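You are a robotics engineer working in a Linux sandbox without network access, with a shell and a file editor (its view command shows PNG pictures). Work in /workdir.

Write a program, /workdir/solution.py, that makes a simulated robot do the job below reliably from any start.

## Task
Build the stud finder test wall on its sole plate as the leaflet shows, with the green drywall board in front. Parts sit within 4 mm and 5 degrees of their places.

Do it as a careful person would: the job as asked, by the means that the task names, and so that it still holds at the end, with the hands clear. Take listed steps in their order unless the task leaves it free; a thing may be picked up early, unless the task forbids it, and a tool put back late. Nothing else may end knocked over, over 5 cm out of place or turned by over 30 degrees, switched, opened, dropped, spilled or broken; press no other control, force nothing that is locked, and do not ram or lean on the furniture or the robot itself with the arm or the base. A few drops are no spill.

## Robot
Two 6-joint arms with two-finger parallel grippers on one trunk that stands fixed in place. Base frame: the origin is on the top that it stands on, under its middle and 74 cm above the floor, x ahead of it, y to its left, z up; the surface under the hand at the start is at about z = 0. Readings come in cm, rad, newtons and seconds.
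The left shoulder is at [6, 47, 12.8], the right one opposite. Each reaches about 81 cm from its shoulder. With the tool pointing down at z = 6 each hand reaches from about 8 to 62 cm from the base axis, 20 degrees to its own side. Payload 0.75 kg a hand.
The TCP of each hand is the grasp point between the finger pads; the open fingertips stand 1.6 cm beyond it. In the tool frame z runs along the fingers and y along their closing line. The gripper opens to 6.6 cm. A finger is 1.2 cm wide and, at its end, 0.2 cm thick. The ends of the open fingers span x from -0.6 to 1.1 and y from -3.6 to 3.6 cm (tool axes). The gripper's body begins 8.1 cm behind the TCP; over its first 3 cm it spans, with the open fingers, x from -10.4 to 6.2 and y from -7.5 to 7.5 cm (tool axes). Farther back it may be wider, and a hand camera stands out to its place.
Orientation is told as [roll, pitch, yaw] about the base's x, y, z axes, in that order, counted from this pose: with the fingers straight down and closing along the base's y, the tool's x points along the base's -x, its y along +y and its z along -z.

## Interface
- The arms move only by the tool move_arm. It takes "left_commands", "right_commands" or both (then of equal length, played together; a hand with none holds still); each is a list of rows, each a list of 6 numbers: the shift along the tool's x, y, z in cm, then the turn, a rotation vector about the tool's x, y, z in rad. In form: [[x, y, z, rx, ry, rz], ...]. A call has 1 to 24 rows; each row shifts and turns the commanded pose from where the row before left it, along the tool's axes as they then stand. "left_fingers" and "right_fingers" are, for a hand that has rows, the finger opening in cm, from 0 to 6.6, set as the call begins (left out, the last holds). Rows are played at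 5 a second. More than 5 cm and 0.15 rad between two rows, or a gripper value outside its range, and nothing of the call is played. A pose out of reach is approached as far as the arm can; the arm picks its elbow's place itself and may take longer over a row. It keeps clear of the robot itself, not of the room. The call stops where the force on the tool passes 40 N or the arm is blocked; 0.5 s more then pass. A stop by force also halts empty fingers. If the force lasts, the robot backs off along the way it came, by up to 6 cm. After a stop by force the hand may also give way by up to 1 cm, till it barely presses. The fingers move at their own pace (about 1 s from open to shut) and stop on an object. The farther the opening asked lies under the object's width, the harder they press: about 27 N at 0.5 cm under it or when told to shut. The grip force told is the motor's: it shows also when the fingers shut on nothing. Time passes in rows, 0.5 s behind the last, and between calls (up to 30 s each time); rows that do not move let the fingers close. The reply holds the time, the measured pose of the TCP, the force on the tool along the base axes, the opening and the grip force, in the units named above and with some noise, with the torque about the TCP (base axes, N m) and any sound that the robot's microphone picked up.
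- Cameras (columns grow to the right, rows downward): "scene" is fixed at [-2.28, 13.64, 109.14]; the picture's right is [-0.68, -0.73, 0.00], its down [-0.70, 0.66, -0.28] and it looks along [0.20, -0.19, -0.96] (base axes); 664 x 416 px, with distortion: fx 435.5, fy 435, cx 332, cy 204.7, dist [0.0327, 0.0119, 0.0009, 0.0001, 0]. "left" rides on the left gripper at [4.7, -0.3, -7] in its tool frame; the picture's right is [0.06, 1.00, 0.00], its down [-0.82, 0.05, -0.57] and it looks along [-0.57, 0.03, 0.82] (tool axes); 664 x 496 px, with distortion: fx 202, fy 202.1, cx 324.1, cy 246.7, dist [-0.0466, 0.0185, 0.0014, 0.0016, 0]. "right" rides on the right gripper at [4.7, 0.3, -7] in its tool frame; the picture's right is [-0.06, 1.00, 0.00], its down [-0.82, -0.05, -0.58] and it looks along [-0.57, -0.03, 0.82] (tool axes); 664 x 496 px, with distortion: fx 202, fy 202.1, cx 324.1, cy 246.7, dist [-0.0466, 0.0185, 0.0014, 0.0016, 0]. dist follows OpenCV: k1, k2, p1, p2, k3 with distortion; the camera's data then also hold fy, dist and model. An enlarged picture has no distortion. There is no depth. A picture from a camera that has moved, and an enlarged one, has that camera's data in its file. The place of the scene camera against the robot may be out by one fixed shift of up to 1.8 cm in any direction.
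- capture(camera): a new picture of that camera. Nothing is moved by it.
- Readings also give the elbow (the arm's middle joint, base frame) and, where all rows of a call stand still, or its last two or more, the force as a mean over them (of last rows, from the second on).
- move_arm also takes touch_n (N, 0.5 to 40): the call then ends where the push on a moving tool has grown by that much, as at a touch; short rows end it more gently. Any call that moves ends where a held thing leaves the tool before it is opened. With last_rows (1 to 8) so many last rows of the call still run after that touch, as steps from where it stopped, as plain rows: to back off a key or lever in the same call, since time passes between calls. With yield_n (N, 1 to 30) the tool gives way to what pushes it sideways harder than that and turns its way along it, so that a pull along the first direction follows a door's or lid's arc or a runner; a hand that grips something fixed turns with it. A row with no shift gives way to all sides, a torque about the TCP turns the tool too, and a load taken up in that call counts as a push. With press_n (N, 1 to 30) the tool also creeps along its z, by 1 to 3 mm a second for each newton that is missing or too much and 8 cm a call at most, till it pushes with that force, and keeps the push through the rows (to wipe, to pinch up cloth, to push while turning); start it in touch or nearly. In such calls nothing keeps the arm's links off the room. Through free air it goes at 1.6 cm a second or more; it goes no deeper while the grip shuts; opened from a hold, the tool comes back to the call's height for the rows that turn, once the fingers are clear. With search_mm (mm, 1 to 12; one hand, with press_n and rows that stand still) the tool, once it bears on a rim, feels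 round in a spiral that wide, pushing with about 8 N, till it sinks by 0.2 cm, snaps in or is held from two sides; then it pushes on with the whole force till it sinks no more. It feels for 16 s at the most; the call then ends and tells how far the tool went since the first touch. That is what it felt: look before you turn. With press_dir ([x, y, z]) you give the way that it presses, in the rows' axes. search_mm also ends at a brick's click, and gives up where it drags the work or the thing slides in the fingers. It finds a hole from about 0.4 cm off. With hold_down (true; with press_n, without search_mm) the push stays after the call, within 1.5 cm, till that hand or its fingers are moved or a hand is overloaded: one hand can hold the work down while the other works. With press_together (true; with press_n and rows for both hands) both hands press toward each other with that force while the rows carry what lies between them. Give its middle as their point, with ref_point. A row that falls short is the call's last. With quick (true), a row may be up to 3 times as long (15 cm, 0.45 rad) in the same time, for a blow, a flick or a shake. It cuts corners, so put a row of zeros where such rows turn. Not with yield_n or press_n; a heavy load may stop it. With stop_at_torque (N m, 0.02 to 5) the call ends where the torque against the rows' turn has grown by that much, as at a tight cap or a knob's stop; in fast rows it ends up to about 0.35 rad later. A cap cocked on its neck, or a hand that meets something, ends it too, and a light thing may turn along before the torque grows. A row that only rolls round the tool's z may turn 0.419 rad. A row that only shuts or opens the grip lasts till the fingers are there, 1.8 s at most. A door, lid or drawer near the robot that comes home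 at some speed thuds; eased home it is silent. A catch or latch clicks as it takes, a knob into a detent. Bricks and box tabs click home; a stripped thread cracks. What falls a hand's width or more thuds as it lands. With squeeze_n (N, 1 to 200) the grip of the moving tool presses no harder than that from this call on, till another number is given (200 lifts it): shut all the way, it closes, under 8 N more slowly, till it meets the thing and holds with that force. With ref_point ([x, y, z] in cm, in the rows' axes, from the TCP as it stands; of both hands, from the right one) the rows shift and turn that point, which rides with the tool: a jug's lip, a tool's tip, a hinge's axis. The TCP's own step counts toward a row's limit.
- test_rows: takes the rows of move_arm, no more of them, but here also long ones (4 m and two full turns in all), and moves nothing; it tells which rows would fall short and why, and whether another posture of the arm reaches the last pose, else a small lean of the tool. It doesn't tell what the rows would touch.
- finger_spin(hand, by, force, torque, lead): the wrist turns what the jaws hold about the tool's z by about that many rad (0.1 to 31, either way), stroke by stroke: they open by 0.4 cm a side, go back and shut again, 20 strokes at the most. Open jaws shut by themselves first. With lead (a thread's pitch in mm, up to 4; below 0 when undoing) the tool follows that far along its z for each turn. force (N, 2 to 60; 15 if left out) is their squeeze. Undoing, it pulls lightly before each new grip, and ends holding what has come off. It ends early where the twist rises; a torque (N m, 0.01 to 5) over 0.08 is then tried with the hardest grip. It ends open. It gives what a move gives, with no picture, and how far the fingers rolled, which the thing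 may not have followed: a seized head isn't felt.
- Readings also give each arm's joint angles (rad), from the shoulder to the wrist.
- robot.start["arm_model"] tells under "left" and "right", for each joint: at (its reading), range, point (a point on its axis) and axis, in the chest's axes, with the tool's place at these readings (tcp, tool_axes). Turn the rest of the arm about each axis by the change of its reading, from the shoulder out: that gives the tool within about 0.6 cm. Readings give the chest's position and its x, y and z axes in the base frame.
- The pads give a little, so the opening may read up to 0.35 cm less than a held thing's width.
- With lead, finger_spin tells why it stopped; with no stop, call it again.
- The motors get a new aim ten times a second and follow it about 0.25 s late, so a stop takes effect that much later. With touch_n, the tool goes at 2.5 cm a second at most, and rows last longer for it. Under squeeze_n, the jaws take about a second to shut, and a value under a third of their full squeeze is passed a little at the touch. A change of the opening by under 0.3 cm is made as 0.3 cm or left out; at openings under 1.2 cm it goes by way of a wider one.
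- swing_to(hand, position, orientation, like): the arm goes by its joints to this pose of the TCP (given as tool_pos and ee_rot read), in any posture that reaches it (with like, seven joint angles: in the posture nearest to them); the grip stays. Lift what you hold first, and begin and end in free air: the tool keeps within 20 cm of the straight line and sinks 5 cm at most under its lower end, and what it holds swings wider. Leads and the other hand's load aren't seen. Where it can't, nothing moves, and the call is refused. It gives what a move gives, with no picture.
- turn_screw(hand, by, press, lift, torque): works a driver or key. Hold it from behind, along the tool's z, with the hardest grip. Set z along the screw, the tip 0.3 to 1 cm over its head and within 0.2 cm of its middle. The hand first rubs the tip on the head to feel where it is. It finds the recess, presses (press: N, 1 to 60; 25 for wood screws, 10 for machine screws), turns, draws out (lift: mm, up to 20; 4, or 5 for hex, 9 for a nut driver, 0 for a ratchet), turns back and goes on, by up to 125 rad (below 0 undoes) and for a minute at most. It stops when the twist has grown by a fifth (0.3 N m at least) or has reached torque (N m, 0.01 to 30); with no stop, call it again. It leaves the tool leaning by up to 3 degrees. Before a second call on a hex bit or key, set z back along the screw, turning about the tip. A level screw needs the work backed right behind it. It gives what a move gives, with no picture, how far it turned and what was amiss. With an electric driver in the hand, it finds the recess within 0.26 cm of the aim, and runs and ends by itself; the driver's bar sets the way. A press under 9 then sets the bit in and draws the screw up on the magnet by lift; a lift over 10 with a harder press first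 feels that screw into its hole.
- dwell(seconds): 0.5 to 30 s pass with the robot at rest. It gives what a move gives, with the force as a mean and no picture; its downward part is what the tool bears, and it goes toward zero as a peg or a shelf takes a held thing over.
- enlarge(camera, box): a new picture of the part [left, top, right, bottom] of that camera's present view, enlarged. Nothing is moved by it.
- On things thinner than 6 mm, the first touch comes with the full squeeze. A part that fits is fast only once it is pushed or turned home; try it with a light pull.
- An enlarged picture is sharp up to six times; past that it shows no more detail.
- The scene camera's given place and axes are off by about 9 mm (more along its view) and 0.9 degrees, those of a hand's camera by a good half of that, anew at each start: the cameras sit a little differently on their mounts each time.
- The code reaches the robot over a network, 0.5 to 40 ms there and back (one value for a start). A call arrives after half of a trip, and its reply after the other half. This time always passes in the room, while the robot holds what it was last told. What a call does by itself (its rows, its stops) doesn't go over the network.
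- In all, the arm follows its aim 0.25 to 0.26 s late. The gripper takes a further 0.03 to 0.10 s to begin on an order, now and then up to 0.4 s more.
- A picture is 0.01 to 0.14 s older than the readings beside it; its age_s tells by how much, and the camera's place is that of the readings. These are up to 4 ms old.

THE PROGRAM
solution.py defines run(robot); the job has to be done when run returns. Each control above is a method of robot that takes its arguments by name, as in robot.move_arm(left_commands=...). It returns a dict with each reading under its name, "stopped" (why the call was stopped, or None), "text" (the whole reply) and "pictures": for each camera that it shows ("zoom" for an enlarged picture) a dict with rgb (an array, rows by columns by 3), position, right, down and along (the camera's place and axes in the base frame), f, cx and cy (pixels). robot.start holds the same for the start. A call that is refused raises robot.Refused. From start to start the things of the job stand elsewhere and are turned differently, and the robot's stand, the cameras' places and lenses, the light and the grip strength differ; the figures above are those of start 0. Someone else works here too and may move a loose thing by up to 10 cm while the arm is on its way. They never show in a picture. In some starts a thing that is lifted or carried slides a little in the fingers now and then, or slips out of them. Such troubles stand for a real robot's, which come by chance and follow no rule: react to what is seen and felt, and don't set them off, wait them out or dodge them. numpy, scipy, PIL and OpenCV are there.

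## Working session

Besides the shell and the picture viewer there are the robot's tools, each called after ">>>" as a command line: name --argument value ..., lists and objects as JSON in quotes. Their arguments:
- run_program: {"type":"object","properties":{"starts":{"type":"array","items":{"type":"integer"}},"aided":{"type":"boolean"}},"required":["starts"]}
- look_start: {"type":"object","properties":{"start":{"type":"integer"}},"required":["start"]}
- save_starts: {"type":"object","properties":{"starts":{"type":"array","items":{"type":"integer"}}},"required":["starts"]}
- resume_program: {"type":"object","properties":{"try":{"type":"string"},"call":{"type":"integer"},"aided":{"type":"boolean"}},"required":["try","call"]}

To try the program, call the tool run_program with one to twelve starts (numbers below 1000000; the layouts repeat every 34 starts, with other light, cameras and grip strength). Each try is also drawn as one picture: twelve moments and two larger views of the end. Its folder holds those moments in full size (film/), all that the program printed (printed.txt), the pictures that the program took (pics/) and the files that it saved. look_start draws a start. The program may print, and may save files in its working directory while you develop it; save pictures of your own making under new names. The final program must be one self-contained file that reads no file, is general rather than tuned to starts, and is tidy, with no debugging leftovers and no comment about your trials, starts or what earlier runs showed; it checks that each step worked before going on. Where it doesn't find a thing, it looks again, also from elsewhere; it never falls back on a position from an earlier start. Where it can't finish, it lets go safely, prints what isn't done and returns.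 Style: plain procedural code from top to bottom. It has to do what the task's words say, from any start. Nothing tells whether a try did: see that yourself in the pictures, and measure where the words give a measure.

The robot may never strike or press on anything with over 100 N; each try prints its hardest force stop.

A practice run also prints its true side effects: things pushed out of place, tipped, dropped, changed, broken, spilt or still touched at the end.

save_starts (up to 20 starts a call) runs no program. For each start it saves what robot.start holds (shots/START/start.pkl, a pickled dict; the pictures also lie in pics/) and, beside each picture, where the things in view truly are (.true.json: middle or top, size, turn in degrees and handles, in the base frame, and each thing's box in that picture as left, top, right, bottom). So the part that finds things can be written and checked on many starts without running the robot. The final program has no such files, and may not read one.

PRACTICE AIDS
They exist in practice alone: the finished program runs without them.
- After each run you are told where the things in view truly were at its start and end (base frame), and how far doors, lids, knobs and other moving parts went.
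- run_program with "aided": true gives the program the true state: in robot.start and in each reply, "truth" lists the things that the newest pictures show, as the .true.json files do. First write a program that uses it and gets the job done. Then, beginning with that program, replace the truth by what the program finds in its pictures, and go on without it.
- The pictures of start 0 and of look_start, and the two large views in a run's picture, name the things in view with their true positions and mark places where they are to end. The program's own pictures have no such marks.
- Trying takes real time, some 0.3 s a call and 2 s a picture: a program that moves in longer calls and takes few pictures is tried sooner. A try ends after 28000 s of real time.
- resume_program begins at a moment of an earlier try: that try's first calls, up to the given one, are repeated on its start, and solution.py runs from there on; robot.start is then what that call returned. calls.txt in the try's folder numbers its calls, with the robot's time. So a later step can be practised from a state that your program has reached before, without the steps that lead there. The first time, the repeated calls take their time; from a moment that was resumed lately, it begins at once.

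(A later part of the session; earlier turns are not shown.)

```bash
cd /workdir && cat src/10_head.py src/20_shapes.py
```

```text
"""Build the stud finder test wall on its sole plate.

The parts are found by matching edge models in the hand cameras' pictures.  The sole plate is
screwed down, so each picture of it also tells how far that arm's readings are from the truth.
Lengths are in cm, angles in rad, and poses are 4 x 4 matrices in the robot's base frame.
"""
import contextlib
import functools
import itertools

import cv2
import numpy as np
from scipy.spatial.transform import Rotation

DEG = np.pi / 180
HANDS = ("left", "right")
SIDE = {"left": 1, "right": -1}
OTHER = {"left": "right", "right": "left"}

# The arms: link lengths, the crook of the upper arm, and each joint's range.
SHOULDERS = {"left": (6, 47, 12.8), "right": (6, -47, 12.8)}
UPPER_ARM, FOREARM, WRIST, CROOK = 30.585, 30.0, 19.97, 0.196
LOWEST = np.array([-2.4, -1.7, CROOK + 0.16, -2.2, 0.22, -2.95])
HIGHEST = np.array([2.4, 1.17, 2.95, 2.2, 2.12, 2.95])
DOWN = np.diag([-1.0, 1.0, -1.0, 1.0])
PAD = np.array([0.38, 0.0, 0.9])
WIDE_OPEN = 6.6

# The ways in which a part can slide between the pads: along x and z, and about y.
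SLIDES = np.array([1, 0, 1, 0, 1, 0])

# The room at either side of the robot's middle, and of the sole plate in the middle of its bench.
ELBOW_ROOM, BENCH = 60.5, 73

# The kit.  The sole plate's x runs from the copper end to the blue end, and its y to the back.
FLOOR, SOLE_TOP, WALL_TOP = 1.2, 3.2, 14.3
STUD_X, SHOULDER_Z, SLOT_Y = 10.8, 11.3, 3.2
COPPER_X, WHITE_X, BLUE_X = -5.4, 3.8, 7.4

# Heights above its seat at which a part meets an opening, and the height at which it is let go.
GATES = {"stud": (2.0,), "plate": (2.0,), "pipe": (13.1, 2.0), "board": (2.0,)}
RELEASE = {"stud": 0.0, "plate": 0.0, "pipe": 0.7, "board": 1.3}
OVERHEAD = 18.5

# How much wider than a part the fingers open when it is in the wall.
EASE = {"stud": 1.6, "plate": 1.6, "pipe": 0.9, "board": 0.5}

# How closely a part is lined up over an opening, and how far past the rim it is then aimed.
AIM = {"stud": 0.07, "plate": 0.13, "pipe": 0.035, "board": 0.09}
PRESS = {"stud": 0.7, "plate": 0.7, "pipe": 0.55, "board": 0.65}

# How far off the pose of a part may be: in the fingers (tool frame), let go over its seat,
# down in its seat, and once it has been measured there.
GRIP_SPREAD = np.array([0.3, 0.06, 0.3, 0.6 * DEG, 4 * DEG, 0.6 * DEG])
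SEAT_SPREAD = np.array([0.15, 0.15, 0.4, 2 * DEG, 2 * DEG, 1 * DEG])
SNUG_SPREAD = np.array([0.04, 0.04, 0.01, 2 * DEG, 2 * DEG, 0.5 * DEG])
WALL_SPREAD = np.array([0.05, 0.05, 0.02, 0.3 * DEG, 0.3 * DEG, 0.3 * DEG])

# Rounds of places from which to look over the table: degrees inward, radius, height and lean.
ROUNDS = ([(75, 26, 33, -2), (52, 25, 34, 7), (28, 31, 34, 6), (-5, 17, 33, 0), (22, 20, 34, 3)],
          [(88, 20, 32, 0), (62, 36, 32, 8), (40, 38, 32, 8), (8, 28, 33, 0), (45, 14, 33, 0)],
          [(70, 14, 31, 0), (50, 29, 30, 0), (15, 12, 31, 0), (-20, 13, 31, 0)])

# Colours as log(red / green) and log(blue / green), then the spread of each.
COLOURS = {
    "pine": (0.225, -0.345, 0.06, 0.11),
    "steel": (0.0, 0.0, 0.05, 0.05),
    "copper": (0.6, -0.66, 0.13, 0.24),
    "white": (0.045, -0.055, 0.045, 0.055),
    "blue": (-0.38, 0.44, 0.22, 0.17),
    "plywood": (0.345, -0.46, 0.07, 0.12),
    "green": (-0.085, -0.14, 0.04, 0.05),
}


class Trouble(Exception):
    """A step did not go as planned."""


# ---------------------------------------------------------------- poses

def pose(rotation=np.eye(3), position=(0, 0, 0)):
    T = np.eye(4)
    T[:3, :3], T[:3, 3] = rotation, position
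    return T


def turn(*vector):
    return cv2.Rodrigues(np.array(vector, float))[0]


def shift(*position):
    return pose(position=position)


def spin(axis, angle):
    """Turns about the x, y or z axis (0, 1, 2) by each of the angles."""
    T = np.zeros(np.shape(angle) + (4, 4)) + np.eye(4)
    a, b = (axis + 1) % 3, (axis + 2) % 3
    T[..., a, a] = T[..., b, b] = np.cos(angle)
    T[..., a, b], T[..., b, a] = -np.sin(angle), np.sin(angle)
    return T


def flat(x, y, z, yaw):
    return pose(turn(0, 0, yaw), (x, y, z))


def twist(v):
    return pose(turn(*v[3:]), v[:3])


def untwist(T):
    return np.r_[T[:3, 3], Rotation.from_matrix(T[:3, :3]).as_rotvec()]


def inverse(T):
    return pose(T[:3, :3].T, -T[:3, :3].T @ T[:3, 3])


def apply(T, points):
    if T.ndim == 2:
        return np.asarray(points, float) @ T[:3, :3].T + T[:3, 3]
    return np.asarray(points, float) @ np.swapaxes(T[..., :3, :3], -1, -2) + T[..., None, :3, 3]


def raised(T, height):
    return shift(0, 0, height) @ T


def unit(v):
    return v / (np.linalg.norm(v, axis=-1, keepdims=True) + 1e-12)


def yaw_of(T):
    return np.arctan2(T[1, 0], T[0, 0])


def wrap(angle):
    return (angle + np.pi) % (2 * np.pi) - np.pi


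# ---------------------------------------------------------------- shapes
# A shape has "edges", "skin" (points on its surface, with normals) and solid "boxes" (middle and
# half size).  An edge sample is a row: point, tangent, the normals of the two faces that meet
# there, a radius (for a pipe's outline) and a flag: 1 if it is darker on its left, and -1 if it
# only shows as an outline.

def line(a, b, normal, other, step, dark=0, radius=0.0):
    a, b = np.array(a, float), np.array(b, float)
    length = np.linalg.norm(b - a)
    count = max(2, round(length / step))
    margin = min(0.12 / length, 0.2)
    along = margin + (1 - 2 * margin) * (np.arange(count) + 0.5) / count
    rest = np.r_[(b - a) / length, normal, other, radius, dark]
    return np.c_[a + np.outer(along, b - a), np.tile(rest, (count, 1))]


def outline(corners, step):
    """A dark patch or a pocket's rim; its corners run anticlockwise as seen from outside."""
    corners = np.array(corners, float)
    normal = unit(np.cross(corners[1] - corners[0], corners[2] - corners[1]))
    return np.vstack([line(corners[i - 1], corners[i], normal, normal, step, 1) for i in range(4)])


def rectangle(x, y, z, length, width):
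    return np.array([(x + a * length / 2, y + b * width / 2, z)
                     for a, b in ((-1, -1), (1, -1), (1, 1), (-1, 1))])


def ring(x, z, radius, facing, hole=False):
    angle = np.arange(20) * np.pi / 10
    out = np.c_[np.cos(angle), np.sin(angle), 0 * angle]
    normal = np.tile((0, 0, facing), (len(angle), 1))
    return np.c_[radius * out + (x, 0, z), np.cross((0, 0, 1), out), normal,
                 normal if hole else out, 0 * angle, 0 * angle + hole]


def block(low, high, step, rims=(-1, 1)):
    """Edges of the solid between two level rectangles, with the rims at its bottom and top."""
    sides = [unit(np.cross(low[i] - low[i - 1], high[i] - low[i])) for i in range(4)]
    edges = [line(low[i], high[i], sides[i], sides[(i + 1) % 4], step) for i in range(4)]
    for facing in rims:
        rim = high if facing > 0 else low
        edges += [line(rim[i - 1], rim[i], (0, 0, facing), sides[i], min(step, 0.7))
                  for i in range(4)]
    return np.vstack(edges)


def cuboid(length, width, bottom, top, step, rims=(-1, 1)):
    return block(rectangle(0, 0, bottom, length, width), rectangle(0, 0, top, length, width),
                 step, rims)


def box_skin(middle, half, counts):
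    rows = []
    for axis, side in itertools.product(range(3), (-1, 1)):
        ticks = [[side] if i == axis else (2 * np.arange(n) + 1) / n - 1
                 for i, n in enumerate(counts)]
        rows += [np.r_[middle + np.multiply(half, p), side * np.eye(3)[axis]]
                 for p in itertools.product(*ticks)]
    return np.array(rows)


def sole_shape():
    pockets = [(x, 0, 2.7, 3.9) for x in (-STUD_X, 0, STUD_X)]
    pockets += [(COPPER_X, 0, 1.88, 1.88), (WHITE_X, 0, 2.77, 2.77), (BLUE_X, 0, 1.88, 1.88)]
    pockets += [(0, y, 24.2, 1.04) for y in (-SLOT_Y, SLOT_Y)]
    edges = [outline(rectangle(x, y, SOLE_TOP, a, b), 0.7) for x, y, a, b in pockets]
    edges.append(outline(rectangle(0, 0, SOLE_TOP, 28, 10), 0.7) * np.r_[np.ones(13), 0])
    skin = [(x, y, SOLE_TOP, 0, 0, 1) for x in np.linspace(-13, 13, 10) for y in (-4.4, 4.4)]
    skin += [(x, 0, SOLE_TOP, 0, 0, 1) for x in (-13.2, -8.6, -7.4, -3.6, -2.3, 13.2)]
    return dict(kind="sole", colour="pine", edges=np.vstack(edges), skin=np.array(skin),
                boxes=[((0, 0, SOLE_TOP / 2), (14, 5, SOLE_TOP / 2))])


def stud_shape(colour):
    edges = [cuboid(2.6, 3.8, 0.24, SHOULDER_Z, 0.6), cuboid(1.6, 2.2, SHOULDER_Z, 12.9, 0.4, [1]),
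             block(rectangle(0, 0, 12.9, 1.6, 2.2), rectangle(0, 0, 13.3, 1.12, 1.72), 0.4, [1])]
    body = ((0, 0, SHOULDER_Z / 2), (1.3, 1.9, SHOULDER_Z / 2))
    return dict(kind="stud", colour=colour, edges=np.vstack(edges),
                skin=box_skin(*body, (2, 2, 6)), boxes=[body, ((0, 0, 12.3), (0.8, 1.1, 0.6))])


def plate_shape():
    edges = [cuboid(26, 4.6, 0, 1.8, 0.7)]
    edges += [outline(rectangle(x, 0, 1.8, 1.75, 2.38), 0.5) for x in (-STUD_X, 0, STUD_X)]
    edges += [ring(x, 1.8, radius, 1, hole=True)
              for x, radius in ((COPPER_X, 0.89), (WHITE_X, 1.345), (BLUE_X, 0.89))]
    skin = [(x, y, 1.8, 0, 0, 1) for x in np.linspace(-12.4, 12.4, 10) for y in (-1.8, 1.8)]
    skin += [(x, 0, 1.8, 0, 0, 1) for x in (-8.8, -7.5, -3.6, -2)]
    return dict(kind="plate", colour="pine", edges=np.vstack(edges), skin=np.array(skin),
                boxes=[((0, 0, 0.9), (13, 2.3, 0.9))])


def pipe_shape(colour, radius, bore):
    none = (0, 0, 0)
    edges = [line((0, 0, 0), (0, 0, 15.8), none, none, 0.6, 0, r) for r in (-radius, radius)]
    edges += [ring(0, 0, radius, -1), ring(0, 15.8, radius, 1), ring(0, 15.8, bore, 1, hole=True)]
    skin = [(0, 0, z, 0, 0, 0) for z in np.linspace(3.5, 14.5, 16)]
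    return dict(kind="pipe", colour=colour, edges=np.vstack(edges), skin=np.array(skin),
                boxes=[((0, 0, 7.9), (radius, radius, 7.9))])


def board_shape(colour):
    body = ((0, 0, 6.5), (12, 0.45, 6.3))
    bevel = block(rectangle(0, 0, 12.8, 24, 0.9), rectangle(0, 0, 13, 23.77, 0.67), 0.5)
    bevel[bevel[:, 2] > 12.99, 13] = -1
    return dict(kind="board", colour=colour, skin=box_skin(*body, (8, 1, 4)), boxes=[body],
                edges=np.vstack([cuboid(24, 0.9, 0.2, 12.8, 0.5, [-1]), bevel]))


def leaflet_shape():
    corners = np.array([(-21, -9.65, 0), (21, -9.65, 0), (21, 3.75, 26.5), (-21, 3.75, 26.5)])
    edges = outline(corners, 1.5) * np.r_[np.ones(13), 0]
    middle = corners.mean(0)
    skin = np.c_[middle + 0.96 * (edges[::2, :3] - middle), edges[::2, 6:9]]
    boxes = [((0, 0.253 * z, z + 1.1), (21, 9.65 - 0.253 * z, 1.1)) for z in np.arange(12) * 2.2]
    return dict(kind="leaflet", colour="white", edges=edges, skin=skin, boxes=boxes)


@functools.cache
def kit():
    """The shapes of the loose things."""
    return {"leaflet": leaflet_shape(), "top plate": plate_shape(),
            "drywall board": board_shape("green"), "plywood board": board_shape("plywood"),
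            "pine stud 1": stud_shape("pine"), "pine stud 2": stud_shape("pine"),
            "copper pipe": pipe_shape("copper", 0.8, 0.68), "blue conduit": pipe_shape("blue", 0.8, 0.62),
            "white pipe": pipe_shape("white", 1.225, 1.0), "steel stud": stud_shape("steel")}


def solid(T, *spans):
    """A thing that is only an obstacle; each span is its x, y and z from and to."""
    spans = np.reshape(spans, (-1, 3, 2))
    return dict(T=T, shape=dict(boxes=[(span.mean(1), np.ptp(span, axis=1) / 2) for span in spans]))


def hand_solid(T, opening):
    spans = [(-10.4, 6.2, -7.5, 7.5, -13, -8.1), (-3.3, 3.3, -3.3, 3.3, -23, -13),
             (3.9, 5.5, -1.1, 1.1, -8.1, -6.8)]
    for left, right, thick, back, front in ((-0.3, 1.1, 0.45, 0.5, 1.55), (-0.6, 1.4, 0.95, -1, 0.5),
                                            (-1, 1.8, 1.45, -2.5, -1), (-1.4, 2.2, 1.95, -4, -2.5),
                                            (-1.6, 2.2, 2.9, -6, -4), (-2, 2.6, 3.5, -8.1, -6)):
        spans += [(left, right, side * opening / 2, side * (opening / 2 + thick), back, front)
                  for side in (-1, 1)]
    return solid(T, *spans)


FINGER = dict(tip=(0.93, 0.0, 1.54), heel=(-0.17, 0.03, 1.52), outer=(0.92, 0.19, 1.54),
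              knee=(2.18, 1.93, -3.96), inner=(-1.38, 0.19, -4.09))


def finger_points(opening, side):
    """Corners of a finger's outline in the tool frame."""
    return {name: np.array((x, side * (opening / 2 + y), z)) for name, (x, y, z) in FINGER.items()}


def fingers_shape(opening):
    edges, none = [], (0, 0, 0)
    for side in (-1, 1):
        p = finger_points(opening, side)
        pieces = [(p["knee"], p["outer"], 0.25), (p["tip"], p["heel"], 0.12),
                  (p["heel"], p["inner"], 0.25),
                  (p["knee"] + (0, side * 1.0, 0), p["knee"] + (0, side * 0.2, 0), 0.15)]
        edges += [line(*(a, b)[::side], none, none, step, 1) for a, b, step in pieces]
    return dict(kind="fingers", edges=np.vstack(edges), boxes=[])
```

```bash
cd /workdir && cat src/30_vision.py
```

```text
# ---------------------------------------------------------------- pictures
# A view is a picture without distortion, with the pose of the hand that took it and that pose's
# covariance.  A thing is a dict with a "shape", a pose "T" and, while held, a "hand" and a "grip".

def new_view(picture, hand, T, cov, mount):
    lens = np.array([picture["f"], picture.get("fy", picture["f"]), picture["cx"], picture["cy"]])
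    rgb = picture["rgb"].astype(np.float32)
    clear = np.ones(rgb.shape[:2], np.uint8)
    if "dist" in picture:
        K = np.array([[lens[0], 0, lens[2]], [0, lens[1], lens[3]], [0, 0, 1]])
        maps = cv2.initUndistortRectifyMap(K, np.array(picture["dist"], float), None, K,
                                           rgb.shape[1::-1], cv2.CV_32FC1)
        rgb = cv2.remap(rgb, *maps, cv2.INTER_CUBIC, borderMode=cv2.BORDER_REPLICATE)
        clear = cv2.remap(clear, *maps, cv2.INTER_NEAREST)
    clear = cv2.erode(clear, np.ones((7, 7)), borderValue=0)
    image = cv2.GaussianBlur(rgb, (0, 0), 0.6)
    grain = np.median(np.abs(image[:, 2:] - image[:, :-2]))
    return dict(image=image, lens=lens, depth=np.float32(clear) * 500, grain=grain, hand=hand,
                T=T, prior=T, cov=cov, mount=mount, zoom=max(1, lens[0] / 300), maps={})


def camera_of(view):
    return view["T"] @ view["mount"]


def to_pixels(view, X):
    return X[..., :2] / np.maximum(X[..., 2:], 0.3) * view["lens"][:2] + view["lens"][2:]


def pixel_of(view, points):
    return to_pixels(view, apply(inverse(camera_of(view)), points))


def lookup(view, X):
    """Rows and columns of points in the camera's frame, and whether they are in clear view."""
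    height, width = view["depth"].shape
    pixel = to_pixels(view, X) + 0.5
    col = np.clip(pixel[..., 0], 0, width - 1).astype(int)
    row = np.clip(pixel[..., 1], 0, height - 1).astype(int)
    return row, col, (X[..., 2] < view["depth"][row, col]) & (X[..., 2] > 1)


def mask_fingers(view, opening):
    for side in (-1, 1):
        p = finger_points(opening, side)
        corners = [p["heel"], p["tip"], p["outer"], p["knee"], p["knee"] + (0, side * 15, 0),
                   (-2, side * 20, -7.5), (-2, p["inner"][1], -7.5), p["inner"]]
        polygon = np.int32(to_pixels(view, apply(inverse(view["mount"]), corners)))
        cv2.fillPoly(view["depth"], [polygon], 0)
        cv2.polylines(view["depth"], [polygon], True, 0, int(view["lens"][0] / 35))


def edge_points(edges, T):
    """Edge samples at poses T in the camera's frame: points, directions in the picture, shown."""
    R, origin = np.swapaxes(T[..., :3, :3], -1, -2), T[..., None, :3, 3]
    X, tangent = edges[:, :3] @ R + origin, edges[:, 3:6] @ R
    first, second = ((edges[:, i:i + 3] @ R * X).sum(-1) <= 0 for i in (6, 9))
    shown = np.where(edges[:, 13] < 0, first ^ second, first | second)
    if edges[:, 12].any():
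        side = np.cross(tangent, X)
        reach = np.maximum((side ** 2).sum(-1) - edges[:, 12] ** 2, 0.01)
        X = X + side * (edges[:, 12] / np.sqrt(reach))[..., None]
    return X, tangent[..., :2] * X[..., 2:] - X[..., :2] * tangent[..., 2:], shown


def solids(things, grow=0.0):
    """The boxes of things: the poses that take a point into each box's frame, and half sizes."""
    boxes = [(shift(*np.negative(middle)) @ inverse(thing["T"]), np.add(half, grow))
             for thing in things for middle, half in thing["shape"]["boxes"]]
    return (np.array([box[0] for box in boxes]).reshape(-1, 4, 4),
            np.array([box[1] for box in boxes]).reshape(-1, 1, 3))


def first_hit(boxes, eye, points):
    """Where the ray from the eye to each point first meets a box, as a share of the way."""
    start = apply(boxes[0], eye[None])
    ray = apply(boxes[0], points) - start + 1e-9
    a, b = (-boxes[1] - start) / ray, (boxes[1] - start) / ray
    enter, leave = np.minimum(a, b).max(-1), np.maximum(a, b).min(-1)
    return np.where((enter < leave) & (leave > 0), enter, np.inf).min(0, initial=np.inf)


def hidden(boxes, eye, points):
    return first_hit(boxes, eye, points) < 1


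def behind(view, things):
    """A copy of the view in which what lies behind the things no longer counts as in view."""
    height, width = view["depth"].shape
    pixels = np.stack(np.meshgrid(np.arange(1.5, width, 4), np.arange(1.5, height, 4)), -1)
    rays = np.dstack([(pixels - view["lens"][2:]) / view["lens"][:2], np.ones(pixels.shape[:2])])
    camera = camera_of(view)
    depth = first_hit(solids(things), camera[:3, 3], apply(camera, rays.reshape(-1, 3)))
    depth = cv2.resize(np.float32(depth.clip(0, 500).reshape(rays.shape[:2])), (width, height),
                       interpolation=cv2.INTER_NEAREST)
    return dict(view, depth=np.minimum(view["depth"], depth + 1.0))


def edges_in_view(view, thing, others):
    """The edge samples that a view shows, their points and their directions in the picture."""
    camera, edges = camera_of(view), thing["shape"]["edges"]
    X, along, shown = edge_points(edges, inverse(camera) @ thing["T"])
    shown &= lookup(view, X)[2] & (np.linalg.norm(along, axis=1) > 0.08 * X[:, 2])
    points = apply(camera, X[shown])
    covered = hidden(solids(others, 0.03), camera[:3, 3], points)
    if thing["shape"]["kind"] != "pipe":
        covered |= hidden(solids([thing], -0.03), camera[:3, 3], points)
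    shown[shown] = ~covered
    return edges[shown], X[shown], unit(along[shown])


def find_edges(view, thing, others, radius):
    """For each edge sample in view, up to three edges of the picture within radius pixels."""
    edges, X, along = edges_in_view(view, thing, others)
    if not len(edges):
        return None
    pixel = to_pixels(view, X)
    across = np.c_[-along[:, 1], along[:, 0]]
    steps = np.arange(-radius - 1, radius + 1.01, 0.5)
    profile = 0
    for aside in (-2, -1, 0, 1, 2):
        spot = np.float32((pixel + aside * along)[:, None] + steps[:, None] * across[:, None])
        profile = profile + cv2.remap(view["image"], spot, None, cv2.INTER_LINEAR) / 5
    slope = profile[:, 2:] - profile[:, :-2]
    strength = np.sqrt((slope ** 2).mean(-1)) * ((edges[:, 13:] <= 0) | (slope.sum(-1) > 0))
    before, peak, after = strength[:, :-2], strength[:, 1:-1], strength[:, 2:]
    floor = 0.8 + 0.6 * view["grain"]
    weight = (peak > before) * (peak >= after) * np.clip((peak - floor) / (peak + 3 * floor), 0, 1)
    place = steps[2:-2] + 0.25 * (before - after) / np.minimum(before - 2 * peak + after, -1e-6)
    best = np.argsort(-weight, axis=1)[:, :3]
    offset = np.take_along_axis(place, best, 1).clip(-radius, radius)
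    return dict(edges=edges, across=across, place=(pixel * across).sum(1)[:, None] + offset,
                weight=np.take_along_axis(weight, best, 1))


def edge_errors(view, thing, found, scale):
    """Each sample's distance from its likeliest edge, its weight, its point and the gradient."""
    camera = camera_of(view)
    X = edge_points(found["edges"], inverse(camera) @ thing["T"])[0]
    error = (to_pixels(view, X) * found["across"]).sum(1)[:, None] - found["place"]
    weight = found["weight"] / (1 + (error / scale) ** 2) ** 2
    best = (np.arange(len(X)), weight.argmax(1))
    slope = found["across"] * view["lens"][:2] / X[:, 2:]
    gradient = np.c_[slope, -(slope * X[:, :2]).sum(1) / X[:, 2]] @ camera[:3, :3].T
    return error[best], weight[best], apply(camera, X), gradient


def fit(views, things, spreads, radii, blockers=()):
    """Adjust the views' hands, and the things named in spreads, till the edges match.

    A spread gives the six standard deviations of a thing's pose: in its own frame, or in the
    tool's frame if it is held.  Each thing is given "seen" and "matched" counts of its samples.
    """
    holders = {view["hand"]: i for i, view in reversed(list(enumerate(views)))}
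    slots = {name: len(views) + i for i, name in enumerate(spreads)}
    starts = [view["prior"] for view in views]
    starts += [things[name]["grip" if things[name].get("hand") else "T"] for name in spreads]
    priors = [np.linalg.inv(view["cov"]) for view in views]
    priors += [np.diag(1 / np.square(spread)) for spread in spreads.values()]
    x = np.zeros((len(starts), 6))
    x[:len(views)] = [untwist(inverse(view["prior"]) @ view["T"]) for view in views]

    def update():
        for i, view in enumerate(views):
            view["T"] = starts[i] @ twist(x[i])
        for name, i in slots.items():
            if things[name].get("hand"):
                things[name]["grip"] = twist(x[i]) @ starts[i]
            else:
                things[name]["T"] = starts[i] @ twist(x[i])
        for thing in things.values():
            if thing.get("hand") in holders:
                thing["T"] = views[holders[thing["hand"]]]["T"] @ thing["grip"]

    update()
    for radius in radii:
        marks = []
        for (i, view), (name, thing) in itertools.product(enumerate(views), things.items()):
            others = [other for other in things.values() if other is not thing] + list(blockers)
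            found = find_edges(view, thing, others, radius * view["zoom"])
            if found:
                marks.append((i, name, found))
        for scale in (0.6, 0.4, 0.3, 0.3):
            normal, pull = np.zeros((x.size, x.size)), np.zeros(x.size)
            for i, prior in enumerate(priors):
                normal[6 * i:6 * i + 6, 6 * i:6 * i + 6] = prior
                pull[6 * i:6 * i + 6] = prior @ x[i]
            for i, name, found in marks:
                view, thing = views[i], things[name]
                error, weight, points, gradient = edge_errors(
                    view, thing, found, scale * radius * view["zoom"])
                movers = [(i, view["T"], -1)]
                pivot = thing["T"]
                if thing.get("hand") in holders:
                    pivot = views[holders[thing["hand"]]]["T"]
                    movers.append((holders[thing["hand"]], pivot, 1))
                if name in slots:
                    movers.append((slots[name], pivot, 1))
                J = np.zeros((len(error), x.size))
                for slot, frame, sign in movers:
                    g = sign * gradient @ frame[:3, :3]
                    J[:, 6 * slot:6 * slot + 6] += np.c_[g, np.cross(apply(inverse(frame), points), g)]
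                weight = weight / view["zoom"]
                normal += J.T @ (J * weight[:, None])
                pull += J.T @ (weight * error)
            x -= np.linalg.solve(normal, pull).reshape(-1, 6)
            update()
    cov = np.linalg.inv(normal)
    for i, view in enumerate(views):
        view["fitted"] = cov[6 * i:6 * i + 6, 6 * i:6 * i + 6]
    for thing in things.values():
        thing["seen"] = thing["matched"] = 0
    for i, name, found in marks:
        error, weight = edge_errors(views[i], things[name], found, 1.0)[:2]
        things[name]["seen"] += len(error)
        things[name]["matched"] += np.sum((weight > 0.02) & (abs(error) < 0.8 * views[i]["zoom"]))


def edge_map(view, slack):
    """For each of eight directions, how near each pixel is to an edge that runs that way."""
    if slack not in view["maps"]:
        image = cv2.GaussianBlur(view["image"], (0, 0), 0.8)
        dx, dy = (np.int16(10 * cv2.Sobel(image, cv2.CV_32F, *d)) for d in ((1, 0), (0, 1)))
        floor = 50 + 35 * view["grain"]
        ridge = cv2.Canny(dx, dy, floor, 1.6 * floor, L2gradient=True) > 0
        channel = (np.float32(dx) ** 2 + np.float32(dy) ** 2).argmax(-1)[..., None]
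        angle = np.arctan2(np.take_along_axis(dx, channel, 2), -np.take_along_axis(dy, channel, 2))
        layers = []
        for k in range(8):
            chosen = ridge & (np.cos(2 * angle[..., 0] - k * np.pi / 4) > np.cos(44 * DEG))
            distance = cv2.distanceTransform(np.uint8(~chosen), cv2.DIST_L2, 3)
            near = np.exp(-0.5 * (np.minimum(distance, 50) / slack) ** 2)
            layers.append(near - 0.6 * cv2.GaussianBlur(near, (0, 0), 4 * slack) - 0.25)
        view["maps"][slack] = np.float16(layers)
    return view["maps"][slack]


def colour_map(view, colour):
    """How well each pixel matches a colour, with the grey table taken as neutral."""
    if colour not in view["maps"]:
        level = np.log(view["image"].clip(0) + 4)
        tint = level[..., ::2] - level[..., 1:2]
        plain = (abs(tint) < 0.22).all(-1) & (view["depth"] > 0) & (level[..., 1] > 3.8)
        if plain.sum() > 2000:
            tint = tint - np.median(tint[plain], axis=0)
        miss = (tint - COLOURS[colour][:2]) / COLOURS[colour][2:]
        view["maps"][colour] = np.float16(np.exp(-0.25 * (miss ** 2).sum(-1)) - 0.5)
    return view["maps"][colour]


def scores(views, shape, poses, slack, samples=110):
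    """How well the views agree with the shape lying at each of the poses."""
    edges = shape["edges"][::max(1, len(shape["edges"]) // samples)]
    total = np.zeros(len(poses))
    for view, first in itertools.product(views, range(0, len(poses), 4000)):
        T = inverse(camera_of(view)) @ poses[first:first + 4000]
        X, along, shown = edge_points(edges, T)
        row, col, clear = lookup(view, X)
        way = np.rint(np.arctan2(along[..., 1], along[..., 0]) * 8 / np.pi).astype(int) % 8
        match = np.float32(edge_map(view, slack)[way, row, col])
        score = (match * (shown & clear)).sum(1) / max(1, len(edges))
        if "skin" in shape:
            R = np.swapaxes(T[:, :3, :3], 1, 2)
            X = shape["skin"][:, :3] @ R + T[:, None, :3, 3]
            row, col, clear = lookup(view, X)
            clear &= (shape["skin"][:, 3:] @ R * X).sum(-1) <= 0
            match = np.float32(colour_map(view, shape["colour"])[row, col])
            score += (np.minimum(match, 0.15) * clear).sum(1) / len(shape["skin"])
        total[first:first + 4000] += score
    return total


def grid(turned, xs, ys, zs=(0,)):
    """Each of some poses at each of a grid of shifts."""
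    shifts = np.array(list(itertools.product(xs, ys, zs)))
    poses = np.repeat(np.array(turned)[None], len(shifts), axis=0)
    poses[..., :3, 3] += shifts[:, None]
    return poses.reshape(-1, 4, 4)


def ticks(reach, step):
    return np.arange(-int(reach / step), int(reach / step) + 1) * step
```

```bash
cd /workdir && cat src/40_arms.py src/50_paths.py
```

```text
# ---------------------------------------------------------------- arms
# An arm is a dict with its joint readings "q" and the joints last commanded, "aim".  Its "errors"
# lead from the readings to the truth: a twist of the base, a lasting offset and a passing slack
# for each joint, and a twist of the tool.  They are estimated by a Kalman filter.

SLACK = np.array([0.25, 0.3, 0.3, 0.35, 0.35, 0.35]) * DEG


def new_arm(hand):
    spread = np.r_[1.8, 1.8, 0.3, np.array([0.3, 0.3, 2.0, 0.8, 0.8, 1.0, 3.0, 2.5, 2.5]) * DEG, SLACK,
                   0.15, 0.1, 0.2, np.full(3, 0.6 * DEG)]
    return dict(hand=hand, errors=np.zeros(24), cov=np.diag(spread ** 2), q=None, aim=None,
                play=np.zeros(6), in_step=False)


def links(hand, q):
    """Poses of the upper arm, the forearm and the tool at joint angles q."""
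    upper = shift(*SHOULDERS[hand]) @ spin(2, q[..., 0]) @ spin(1, q[..., 1] + CROOK)
    fore = upper @ shift(0, 0, UPPER_ARM) @ spin(1, q[..., 2] - CROOK)
    wrist = fore @ shift(0, 0, FOREARM) @ spin(2, q[..., 3]) @ spin(1, q[..., 4])
    return upper, fore, wrist @ spin(2, q[..., 5]) @ shift(0, 0, WRIST)


def solve(hand, T):
    """Joint angles, with the elbow up, that put the tool at T."""
    x, y, z = np.moveaxis(T[..., :3, 3] - WRIST * T[..., :3, 2] - SHOULDERS[hand], -1, 0)
    waist, reach = np.arctan2(y, x), np.sqrt(x * x + y * y + z * z)
    upper, fore = (np.arccos(z / reach) + sign * np.arccos(
        np.clip((a * a + reach ** 2 - b * b) / (2 * a * reach), -1, 1))
        for sign, a, b in ((-1, UPPER_ARM, FOREARM), (1, FOREARM, UPPER_ARM)))
    W = spin(1, -fore) @ spin(2, -waist) @ T
    return np.stack([waist, upper - CROOK, fore - upper + CROOK, np.arctan2(W[..., 1, 2], W[..., 0, 2]),
                     np.arccos(W[..., 2, 2].clip(-1, 1)), np.arctan2(W[..., 2, 1], -W[..., 2, 0])], -1)


def true_links(arm, q, errors=None):
    errors = arm["errors"] if errors is None else errors
    upper, fore, tool = links(arm["hand"], q + errors[6:12] + errors[12:18])
    base = twist(errors[:6])
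    return base @ upper, base @ fore, base @ tool @ twist(errors[18:])


def tool_of(arm):
    return true_links(arm, arm["q"])[2]


def joints_for(arm, T):
    """The readings at which the tool truly is at T; not a number where it cannot get there."""
    errors = arm["errors"]
    true = solve(arm["hand"], inverse(twist(errors[:6])) @ T @ inverse(twist(errors[18:])))
    q = true - errors[6:12] - errors[12:18]
    within = ((q > LOWEST) & (q < HIGHEST)).all(-1) & (true[..., 2] > LOWEST[2])
    return np.where(within[..., None], q, np.nan)


def droop(q):
    """How far the arm's weight pulls each joint past its aim."""
    upper, fore = np.sin(q[..., 1] + CROOK), np.sin(q[..., 1] + q[..., 2])
    none = 0 * upper
    return np.stack([none, 0.15 + 0.78 * upper + 0.63 * fore, 0.6 * fore, none, none, none], -1) * DEG


def friction(q):
    """How far each joint's aim has to lead before it moves; the shoulder's grows with its load."""
    return np.array([0.3, 0.06, 0.38, 0, 0, 0.14]) * DEG + (0, 0.58, 0, 0, 0, 0) * abs(droop(q))


def gap_to_base(arm, q):
    """How far the hand is from where the robot would halt it, short of that arm's own base."""
    corners = [(x, y, -9.5) for x, wide in ((3, 7.5), (-3, 7.5), (6.2, 2), (-5, 0)) for y in (-wide, wide)]
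    points = apply(links(arm["hand"], q)[2], corners) - SHOULDERS[arm["hand"]]
    radius, height = np.linalg.norm(points[..., :2], axis=-1), points[..., 2]
    return np.maximum(radius - 10.4 + 0.3 * np.maximum(height + 0.8, 0), height - 8.2).min(-1)


def take_reading(arm, q):
    """Note new readings; the further the joints went, the less of their old slack is left."""
    if arm["q"] is not None:
        kept = np.exp(-np.abs(q - arm["q"]).sum() / 1.2)
        arm["errors"][12:18] *= kept
        arm["cov"][12:18] *= kept
        arm["cov"][:, 12:18] *= kept
        arm["cov"][12:18, 12:18] += np.diag((1 - kept ** 2) * SLACK ** 2)
    arm["q"] = q


def sensitivity(arm, q):
    """How the tool's true pose at q changes with each of the arm's errors."""
    back = inverse(true_links(arm, q)[2])
    return np.array([untwist(back @ true_links(arm, q, arm["errors"] + 1e-5 * e)[2]) / 1e-5
                     for e in np.eye(24)]).T


def expect(arm, view):
    """Give a view the pose at which the arm's errors put it, and that pose's covariance."""
    view["slopes"] = sensitivity(arm, view["q"])
    view["T"] = view["prior"] = true_links(arm, view["q"])[2]
    view["cov"] = view["slopes"] @ arm["cov"] @ view["slopes"].T
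    view["cov"] += np.diag(np.square([0.01] * 3 + [0.03 * DEG] * 3))


def learn(arm, view):
    """Correct the arm's errors by what the fit of a view has shown."""
    gain = arm["cov"] @ view["slopes"].T @ np.linalg.inv(view["cov"])
    arm["errors"] += gain @ untwist(inverse(view["prior"]) @ view["T"])
    arm["cov"] -= gain @ (view["cov"] - view["fitted"]) @ gain.T
    arm["cov"] = (arm["cov"] + arm["cov"].T) / 2
    arm["cov"][12:18, 12:18] += np.eye(6) * (0.06 * DEG) ** 2
    for _ in range(2):
        arm["errors"] += gain @ untwist(inverse(true_links(arm, view["q"])[2]) @ view["T"])


def arm_solids(arm, q=None, opening=None):
    upper, fore, tool = true_links(arm, arm["q"] if q is None else q)
    return [solid(upper, (-8, 3, -4.5, 4.5, -3, UPPER_ARM + 3)),
            solid(fore, (-3.3, 3.3, -3.5, 3.5, -3, FOREARM + 2)),
            hand_solid(tool, arm["opening"] if opening is None else opening)]


# ---------------------------------------------------------------- moving
# The world is a dict with the "robot", its "arms" and the "things" that have been found.

def ask(world, control, **arguments):
    try:
        return getattr(world["robot"], control)(**arguments)
    except world["robot"].Refused as refusal:
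        raise Trouble(f"{control} was refused: {refusal}")


def read_tool(reply, hand):
    rotation = Rotation.from_euler("xyz", reply[hand + "_ee_rot"]).as_matrix()
    return pose(rotation, reply[hand + "_tool_pos"]) @ DOWN


def note(world, reply):
    for hand, arm in world["arms"].items():
        take_reading(arm, solve(hand, read_tool(reply, hand)))
        arm["opening"] = reply[hand + "_opening"]
    for thing in world["things"].values():
        if thing.get("hand"):
            thing["T"] = tool_of(world["arms"][thing["hand"]]) @ thing["grip"]


def rows_of(hand, aims):
    """The rows that lead from the first joint aim through the others."""
    poses = links(hand, np.array(aims))[2]
    return [untwist(inverse(a) @ b).tolist() for a, b in zip(poses, poses[1:])]


def play(world, hand, aims, opening=None):
    """Send the hand through a list of joint aims."""
    arm = world["arms"][hand]
    aims = [arm["aim"], *aims]
    sizes = np.linalg.norm(np.reshape(rows_of(hand, aims), (-1, 2, 3)), axis=2) / (4.5, 0.135)
    aims = np.vstack([np.linspace(a, b, int(size.max()) + 2)[1:] for a, b, size in zip(aims, aims[1:], sizes)])
    fingers = {} if opening is None else {hand + "_fingers": float(min(opening, WIDE_OPEN))}
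    lag = arm["aim"] - arm["q"]
    for batch in np.split(aims, range(24, len(aims), 24)):
        reply = ask(world, "move_arm", **{hand + "_commands": rows_of(hand, [arm["aim"], *batch])}, **fingers)
        note(world, reply)
        trouble = reply["stopped"] or "out of reach" in reply["text"] and "out of reach"
        arm["aim"] = batch[-1]
        if trouble:
            arm.update(aim=arm["q"] - droop(arm["q"]), play=np.zeros(6), in_step=False)
        for name, thing in world["things"].items():
            if thing.get("hand") == hand and (arm["opening"] < thing["width"] - 0.45 or "left the tool" in reply["text"]):
                del thing["hand"]
                raise Trouble(f"the {name} slipped out of the fingers")
        if trouble:
            raise Trouble(f"the {hand} arm was stopped: {trouble}")
    band = friction(arm["q"])
    arm["play"] = np.clip(arm["play"] + arm["aim"] - arm["q"] - lag, -band, band)


def rest(world, hand, rows=1, opening=None):
    play(world, hand, [world["arms"][hand]["aim"]] * rows, opening)


def swing(world, hand, q):
    """Go by the joints to a pose nearby, which sets the command afresh."""
    T = links(hand, q)[2]
    angles = Rotation.from_matrix((T @ DOWN)[:3, :3]).as_euler("xyz")
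    reply = ask(world, "swing_to", hand=hand, position=T[:3, 3].tolist(), orientation=angles.tolist())
    note(world, reply)
    world["arms"][hand].update(aim=q, play=np.zeros(6), in_step=not reply["stopped"])


def pace(hand, path, step):
    """Aims along a path of joint angles, about step cm apart, that start and stop gently."""
    places = links(hand, path)[2][:, :3, 3]
    lengths = np.maximum(np.linalg.norm(np.diff(places, axis=0), axis=1),
                         32 * np.abs(np.diff(path, axis=0)).sum(1) / 1.4)
    along = np.r_[0, np.cumsum(lengths + 1e-9)]
    count = int(along[-1] / step + 1.9 * min(1, along[-1] / step)) + 1
    speed = np.minimum(np.minimum(np.arange(count), np.arange(count)[::-1]) + 1, 3)
    marks = along[-1] * np.cumsum(speed) / speed.sum()
    return np.stack([np.interp(marks, along, joint) for joint in path.T], 1)


def between(A, B, count):
    """Poses on the straight way from A to B."""
    move = untwist(inverse(A) @ B)
    return np.array([A @ twist(move * share) for share in np.linspace(0, 1, count)])


def follow(world, hand, path, step):
    """Take the joints along a path.  Each is first taken through its dead band, and none sets out
    far ahead of where it is, so that whatever is in the way is only pressed lightly."""
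    arm = world["arms"][hand]
    if np.isnan(path).any():
        raise Trouble(f"the {hand} arm cannot reach")
    way, band = path[-1] - arm["q"], friction(arm["q"])
    lead = np.where(abs(way) > 0.07 * DEG, np.sign(way) * band - arm["play"], 0)
    most = band + 0.8 * DEG
    lead = np.clip(arm["aim"] + lead - arm["q"] + droop(arm["q"]), -most, most)
    aims = pace(hand, np.vstack([arm["q"], path]), step)
    aims = aims - droop(aims) + lead
    play(world, hand, np.vstack([aims, aims[-1]]))


def glide(world, hand, T, step=1.0):
    """Move the tool straight to T."""
    arm = world["arms"][hand]
    follow(world, hand, joints_for(arm, between(tool_of(arm), T, 8)[1:]), step)


def nod(arm, q, points, depth):
    """Joints that lower points on the tool by the shoulder alone, which strays least from its line."""
    point = apply(true_links(arm, q)[2], points).mean(0)
    return q + np.eye(6)[1] * depth / np.linalg.norm(point[:2] - SHOULDERS[arm["hand"]][:2])


def trim(arm, T, points):
    """Joints that bring points on the tool near to where T puts them, without bending the wrist,
    which only moves in jerks."""
    def error(q):
        tool = true_links(arm, q)[2]
        return np.r_[(apply(tool, points) - apply(T, points)).ravel(), 2 * untwist(inverse(T) @ tool)[3:]]

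    smooth = np.eye(6)[[0, 1, 2, 5]]
    slopes = np.array([error(arm["q"] + 1e-4 * joint) - error(arm["q"]) for joint in smooth]).T / 1e-4
    return arm["q"] - np.linalg.lstsq(slopes, error(arm["q"]), rcond=None)[0] @ smooth


def miss(arm, q, T, points):
    """How far points on the tool are from where T puts them: sideways and in height."""
    error = apply(true_links(arm, q)[2], points) - apply(T, points)
    return np.array([np.linalg.norm(error[:, :2], axis=1).max(), abs(error[:, 2]).max()])


def settle(world, hand, T, sideways, height, points=(PAD,), tries=5, step=1.5):
    """Go to T, and correct till the points are that near; the demand eases with each try."""
    arm = world["arms"][hand]
    for attempt in range(tries):
        allowed, off = np.array([sideways, height]) * (1 + attempt / tries), miss(arm, arm["q"], T, points)
        if (off < allowed).all():
            return
        q = trim(arm, T, points)
        askew = np.linalg.norm(untwist(inverse(T) @ true_links(arm, q)[2])[3:])
        if off.max() < 1.2 and askew < 1.2 * DEG and (miss(arm, q, T, points) < 0.6 * allowed).all():
            follow(world, hand, q[None], step)
        else:
            glide(world, hand, T, step)


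# ---------------------------------------------------------------- paths

def surface(boxes, spacing):
    """Points on the faces of boxes."""
    points = []
    for middle, half in boxes:
        marks = [np.linspace(-1, 1, int(np.ceil(2 * abs(h) / spacing)) + 1) for h in half]
        lattice = np.array(list(itertools.product(*marks)))
        points.append(middle + lattice[(abs(lattice) == 1).any(1)] * half)
    return np.vstack(points)


def room(world):
    """The table; the post and a wall at either side of the bench; and the arms' bases."""
    sole = world["things"].get("sole plate")
    left, right = (side * max(ELBOW_ROOM, BENCH + side * sole["T"][1, 3] if sole else 0)
                   for side in (1, -1))
    bases = [solid(twist(arm["errors"][:6]) @ shift(*SHOULDERS[hand][:2], 0),
                   (-18, 10, -10, 10, 0, 2.5), (-14, 5.5, -5.5, 5.5, 0, 16))
             for hand, arm in world["arms"].items()]
    return [solid(np.eye(4), (-99, 99, -99, 99, -99, 0)),
            solid(np.eye(4), (-99, 99, left, 199, 0, 99), (-99, 99, -199, right, 0, 99),
                  (-6, 6, -6, 6, 0, 7), (-16, 3, -3, 3, 0, 60), (-25, 3, -10, 10, 50, 80))] + bases


def obstacles(world, hand, without=(), more=()):
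    """Boxes for the room, the other arm, and the things that this hand does not hold."""
    things = [thing for name, thing in world["things"].items()
              if name not in without and thing.get("hand") != hand]
    return solids(things + room(world) + arm_solids(world["arms"][OTHER[hand]]) + list(more))


def outline_of_hand(world, hand, opening):
    """Points on the hand and on what it holds, in the tool frame."""
    points = [surface(hand_solid(None, opening)["shape"]["boxes"], 2.4)]
    points += [apply(thing["grip"], surface(thing["shape"]["boxes"], 2.0))
               for thing in world["things"].values() if thing.get("hand") == hand]
    return np.vstack(points)


def distances(boxes, points):
    """The distance of each point from the nearest of the boxes; below zero within one."""
    middle = (points.min(0) + points.max(0)) / 2
    away = np.linalg.norm(np.maximum(abs(apply(boxes[0], middle[None])) - boxes[1], 0), axis=-1)[:, 0]
    near = away <= max(away.min(), np.linalg.norm(points - middle, axis=1).max() + 9)
    outside = abs(apply(boxes[0][near], points)) - boxes[1][near]
    return (np.linalg.norm(np.maximum(outside, 0), axis=-1) + np.minimum(outside.max(-1), 0)).min(0)


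def clearance(arm, q, points, boxes):
    """The gap between the boxes and the arm with the points on its hand, at readings q."""
    upper, fore, tool = true_links(arm, q)
    bones = np.vstack([apply(upper, [(-2, 0, z) for z in (16, 21, 26, 31)]),
                       apply(fore, [(0, 0, z) for z in range(4, 31, 4)])])
    return min(distances(boxes, apply(tool, points)).min(), distances(boxes, bones).min() - 4,
               3 * gap_to_base(arm, q))


def bearings(hand, T):
    """A tool pose as azimuth, radius and height about the shoulder, then yaw, lean and tilt."""
    x, y = T[:2, 3] - SHOULDERS[hand][:2]
    yaw, pitch, tilt = Rotation.from_matrix((T @ DOWN)[:3, :3]).as_euler("ZYX")
    azimuth = np.arctan2(y, x)
    return np.array([azimuth, np.hypot(x, y), T[2, 3], wrap(yaw - azimuth), -pitch, tilt])


def from_bearings(hand, u):
    azimuth, radius, height, yaw, lean, tilt = np.moveaxis(np.asarray(u, float), -1, 0)
    T = spin(2, azimuth + yaw) @ spin(1, -lean) @ spin(0, tilt) @ DOWN
    T[..., :3, 3] = np.stack([radius * np.cos(azimuth), radius * np.sin(azimuth), height], -1)
    T[..., :2, 3] += SHOULDERS[hand][:2]
    return T


def span(a, b):
    return np.linalg.norm((b - a) * (45, 1, 1, 12, 15, 15), axis=-1)


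def route(world, hand, goal, opening, gap):
    """Legs of joint angles that take the tool to a goal which has at least that gap around it."""
    arm = world["arms"][hand]
    boxes, points = obstacles(world, hand), outline_of_hand(world, hand, opening)
    ends = np.array([bearings(hand, tool_of(arm)), bearings(hand, goal)])
    end_joints = [arm["q"], joints_for(arm, goal)]
    if np.isnan(end_joints[1]).any():
        raise Trouble(f"the {hand} arm cannot reach")
    end_gaps = np.array([clearance(arm, q, points, boxes) for q in end_joints])
    if end_gaps[1] < gap:
        raise Trouble(f"no room for the {hand} arm")

    def leg(a, b, margin):
        """The joints from a to b, if the gaps on the way keep to the margin or widen towards it."""
        u = np.linspace(a, b, int(span(a, b) / 2) + 3)
        path = joints_for(arm, from_bearings(hand, u))
        path[span(u, ends[0]) < 1e-6] = arm["q"]
        if np.isnan(path[[0, -1]]).any():
            return None
        if not (abs(np.diff(path, axis=0)) < 0.3).all():
            path = np.linspace(path[0], path[-1], len(u))
        needed = np.minimum(margin, (end_gaps - 0.25 + 0.07 * margin * span(u[:, None], ends)).min(1))
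        order = np.argsort(np.arange(len(u)) * 0.618 % 1)
        return path if all(clearance(arm, path[i], points, boxes) >= needed[i] for i in order) else None

    random = np.random.default_rng(0)
    for margin in (4.0, 2.5, 1.2):
        direct = leg(*ends, margin)
        if direct is not None:
            return [direct]
        vias = []
        for end, far in (ends, ends[::-1]):
            tries = end + random.uniform((-0.35, -18, -2, -0.3, 0, 0), (0.35, 4, 24, 0.3, 0, 0), (70, 6))
            tries[::2] = end + (tries[::2] - end) * (0.1, 0.6, 1, 0, 0, 0)
            tries = sorted(tries, key=lambda via: span(end, via) + span(via, far))
            vias.append([end] + [via for via in tries if leg(end, via, margin) is not None][:24])
        ways = [[ends[0], a, b, ends[1]] for a, b in itertools.product(*vias)]
        for way in sorted(ways, key=lambda way: span(np.array(way[1:]), np.array(way[:-1])).sum()):
            if leg(way[1], way[2], margin) is not None:
                legs = [leg(a, b, margin) for a, b in zip(way, way[1:]) if span(a, b) > 1e-6]
                if all(path is not None for path in legs):
                    return legs
    raise Trouble(f"no free way for the {hand} arm")


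def travel(world, hand, goal, opening=None, gap=-0.5):
    arm = world["arms"][hand]
    legs = route(world, hand, goal, max(arm["opening"], opening or 0), gap)
    if not arm["in_step"]:
        swing(world, hand, arm["q"] - droop(arm["q"]))
    for path in legs:
        aims = pace(hand, np.vstack([arm["aim"], path[1:] - droop(path[1:])]), 3.6)
        play(world, hand, np.vstack([aims] + [aims[-1]] * 2 * (path is legs[-1])), opening)


def station(hand, inward, radius, height, lean):
    """A pose with the hand turned inward, by that many degrees, from straight ahead."""
    return from_bearings(hand, (-SIDE[hand] * inward * DEG, radius, height, 0, lean * DEG, 0))


def park(world, hand):
    home = station(hand, 22, 20, 34, 3)
    if np.linalg.norm(tool_of(world["arms"][hand])[:3, 3] - home[:3, 3]) > 3:
        travel(world, hand, home, WIDE_OPEN)
```

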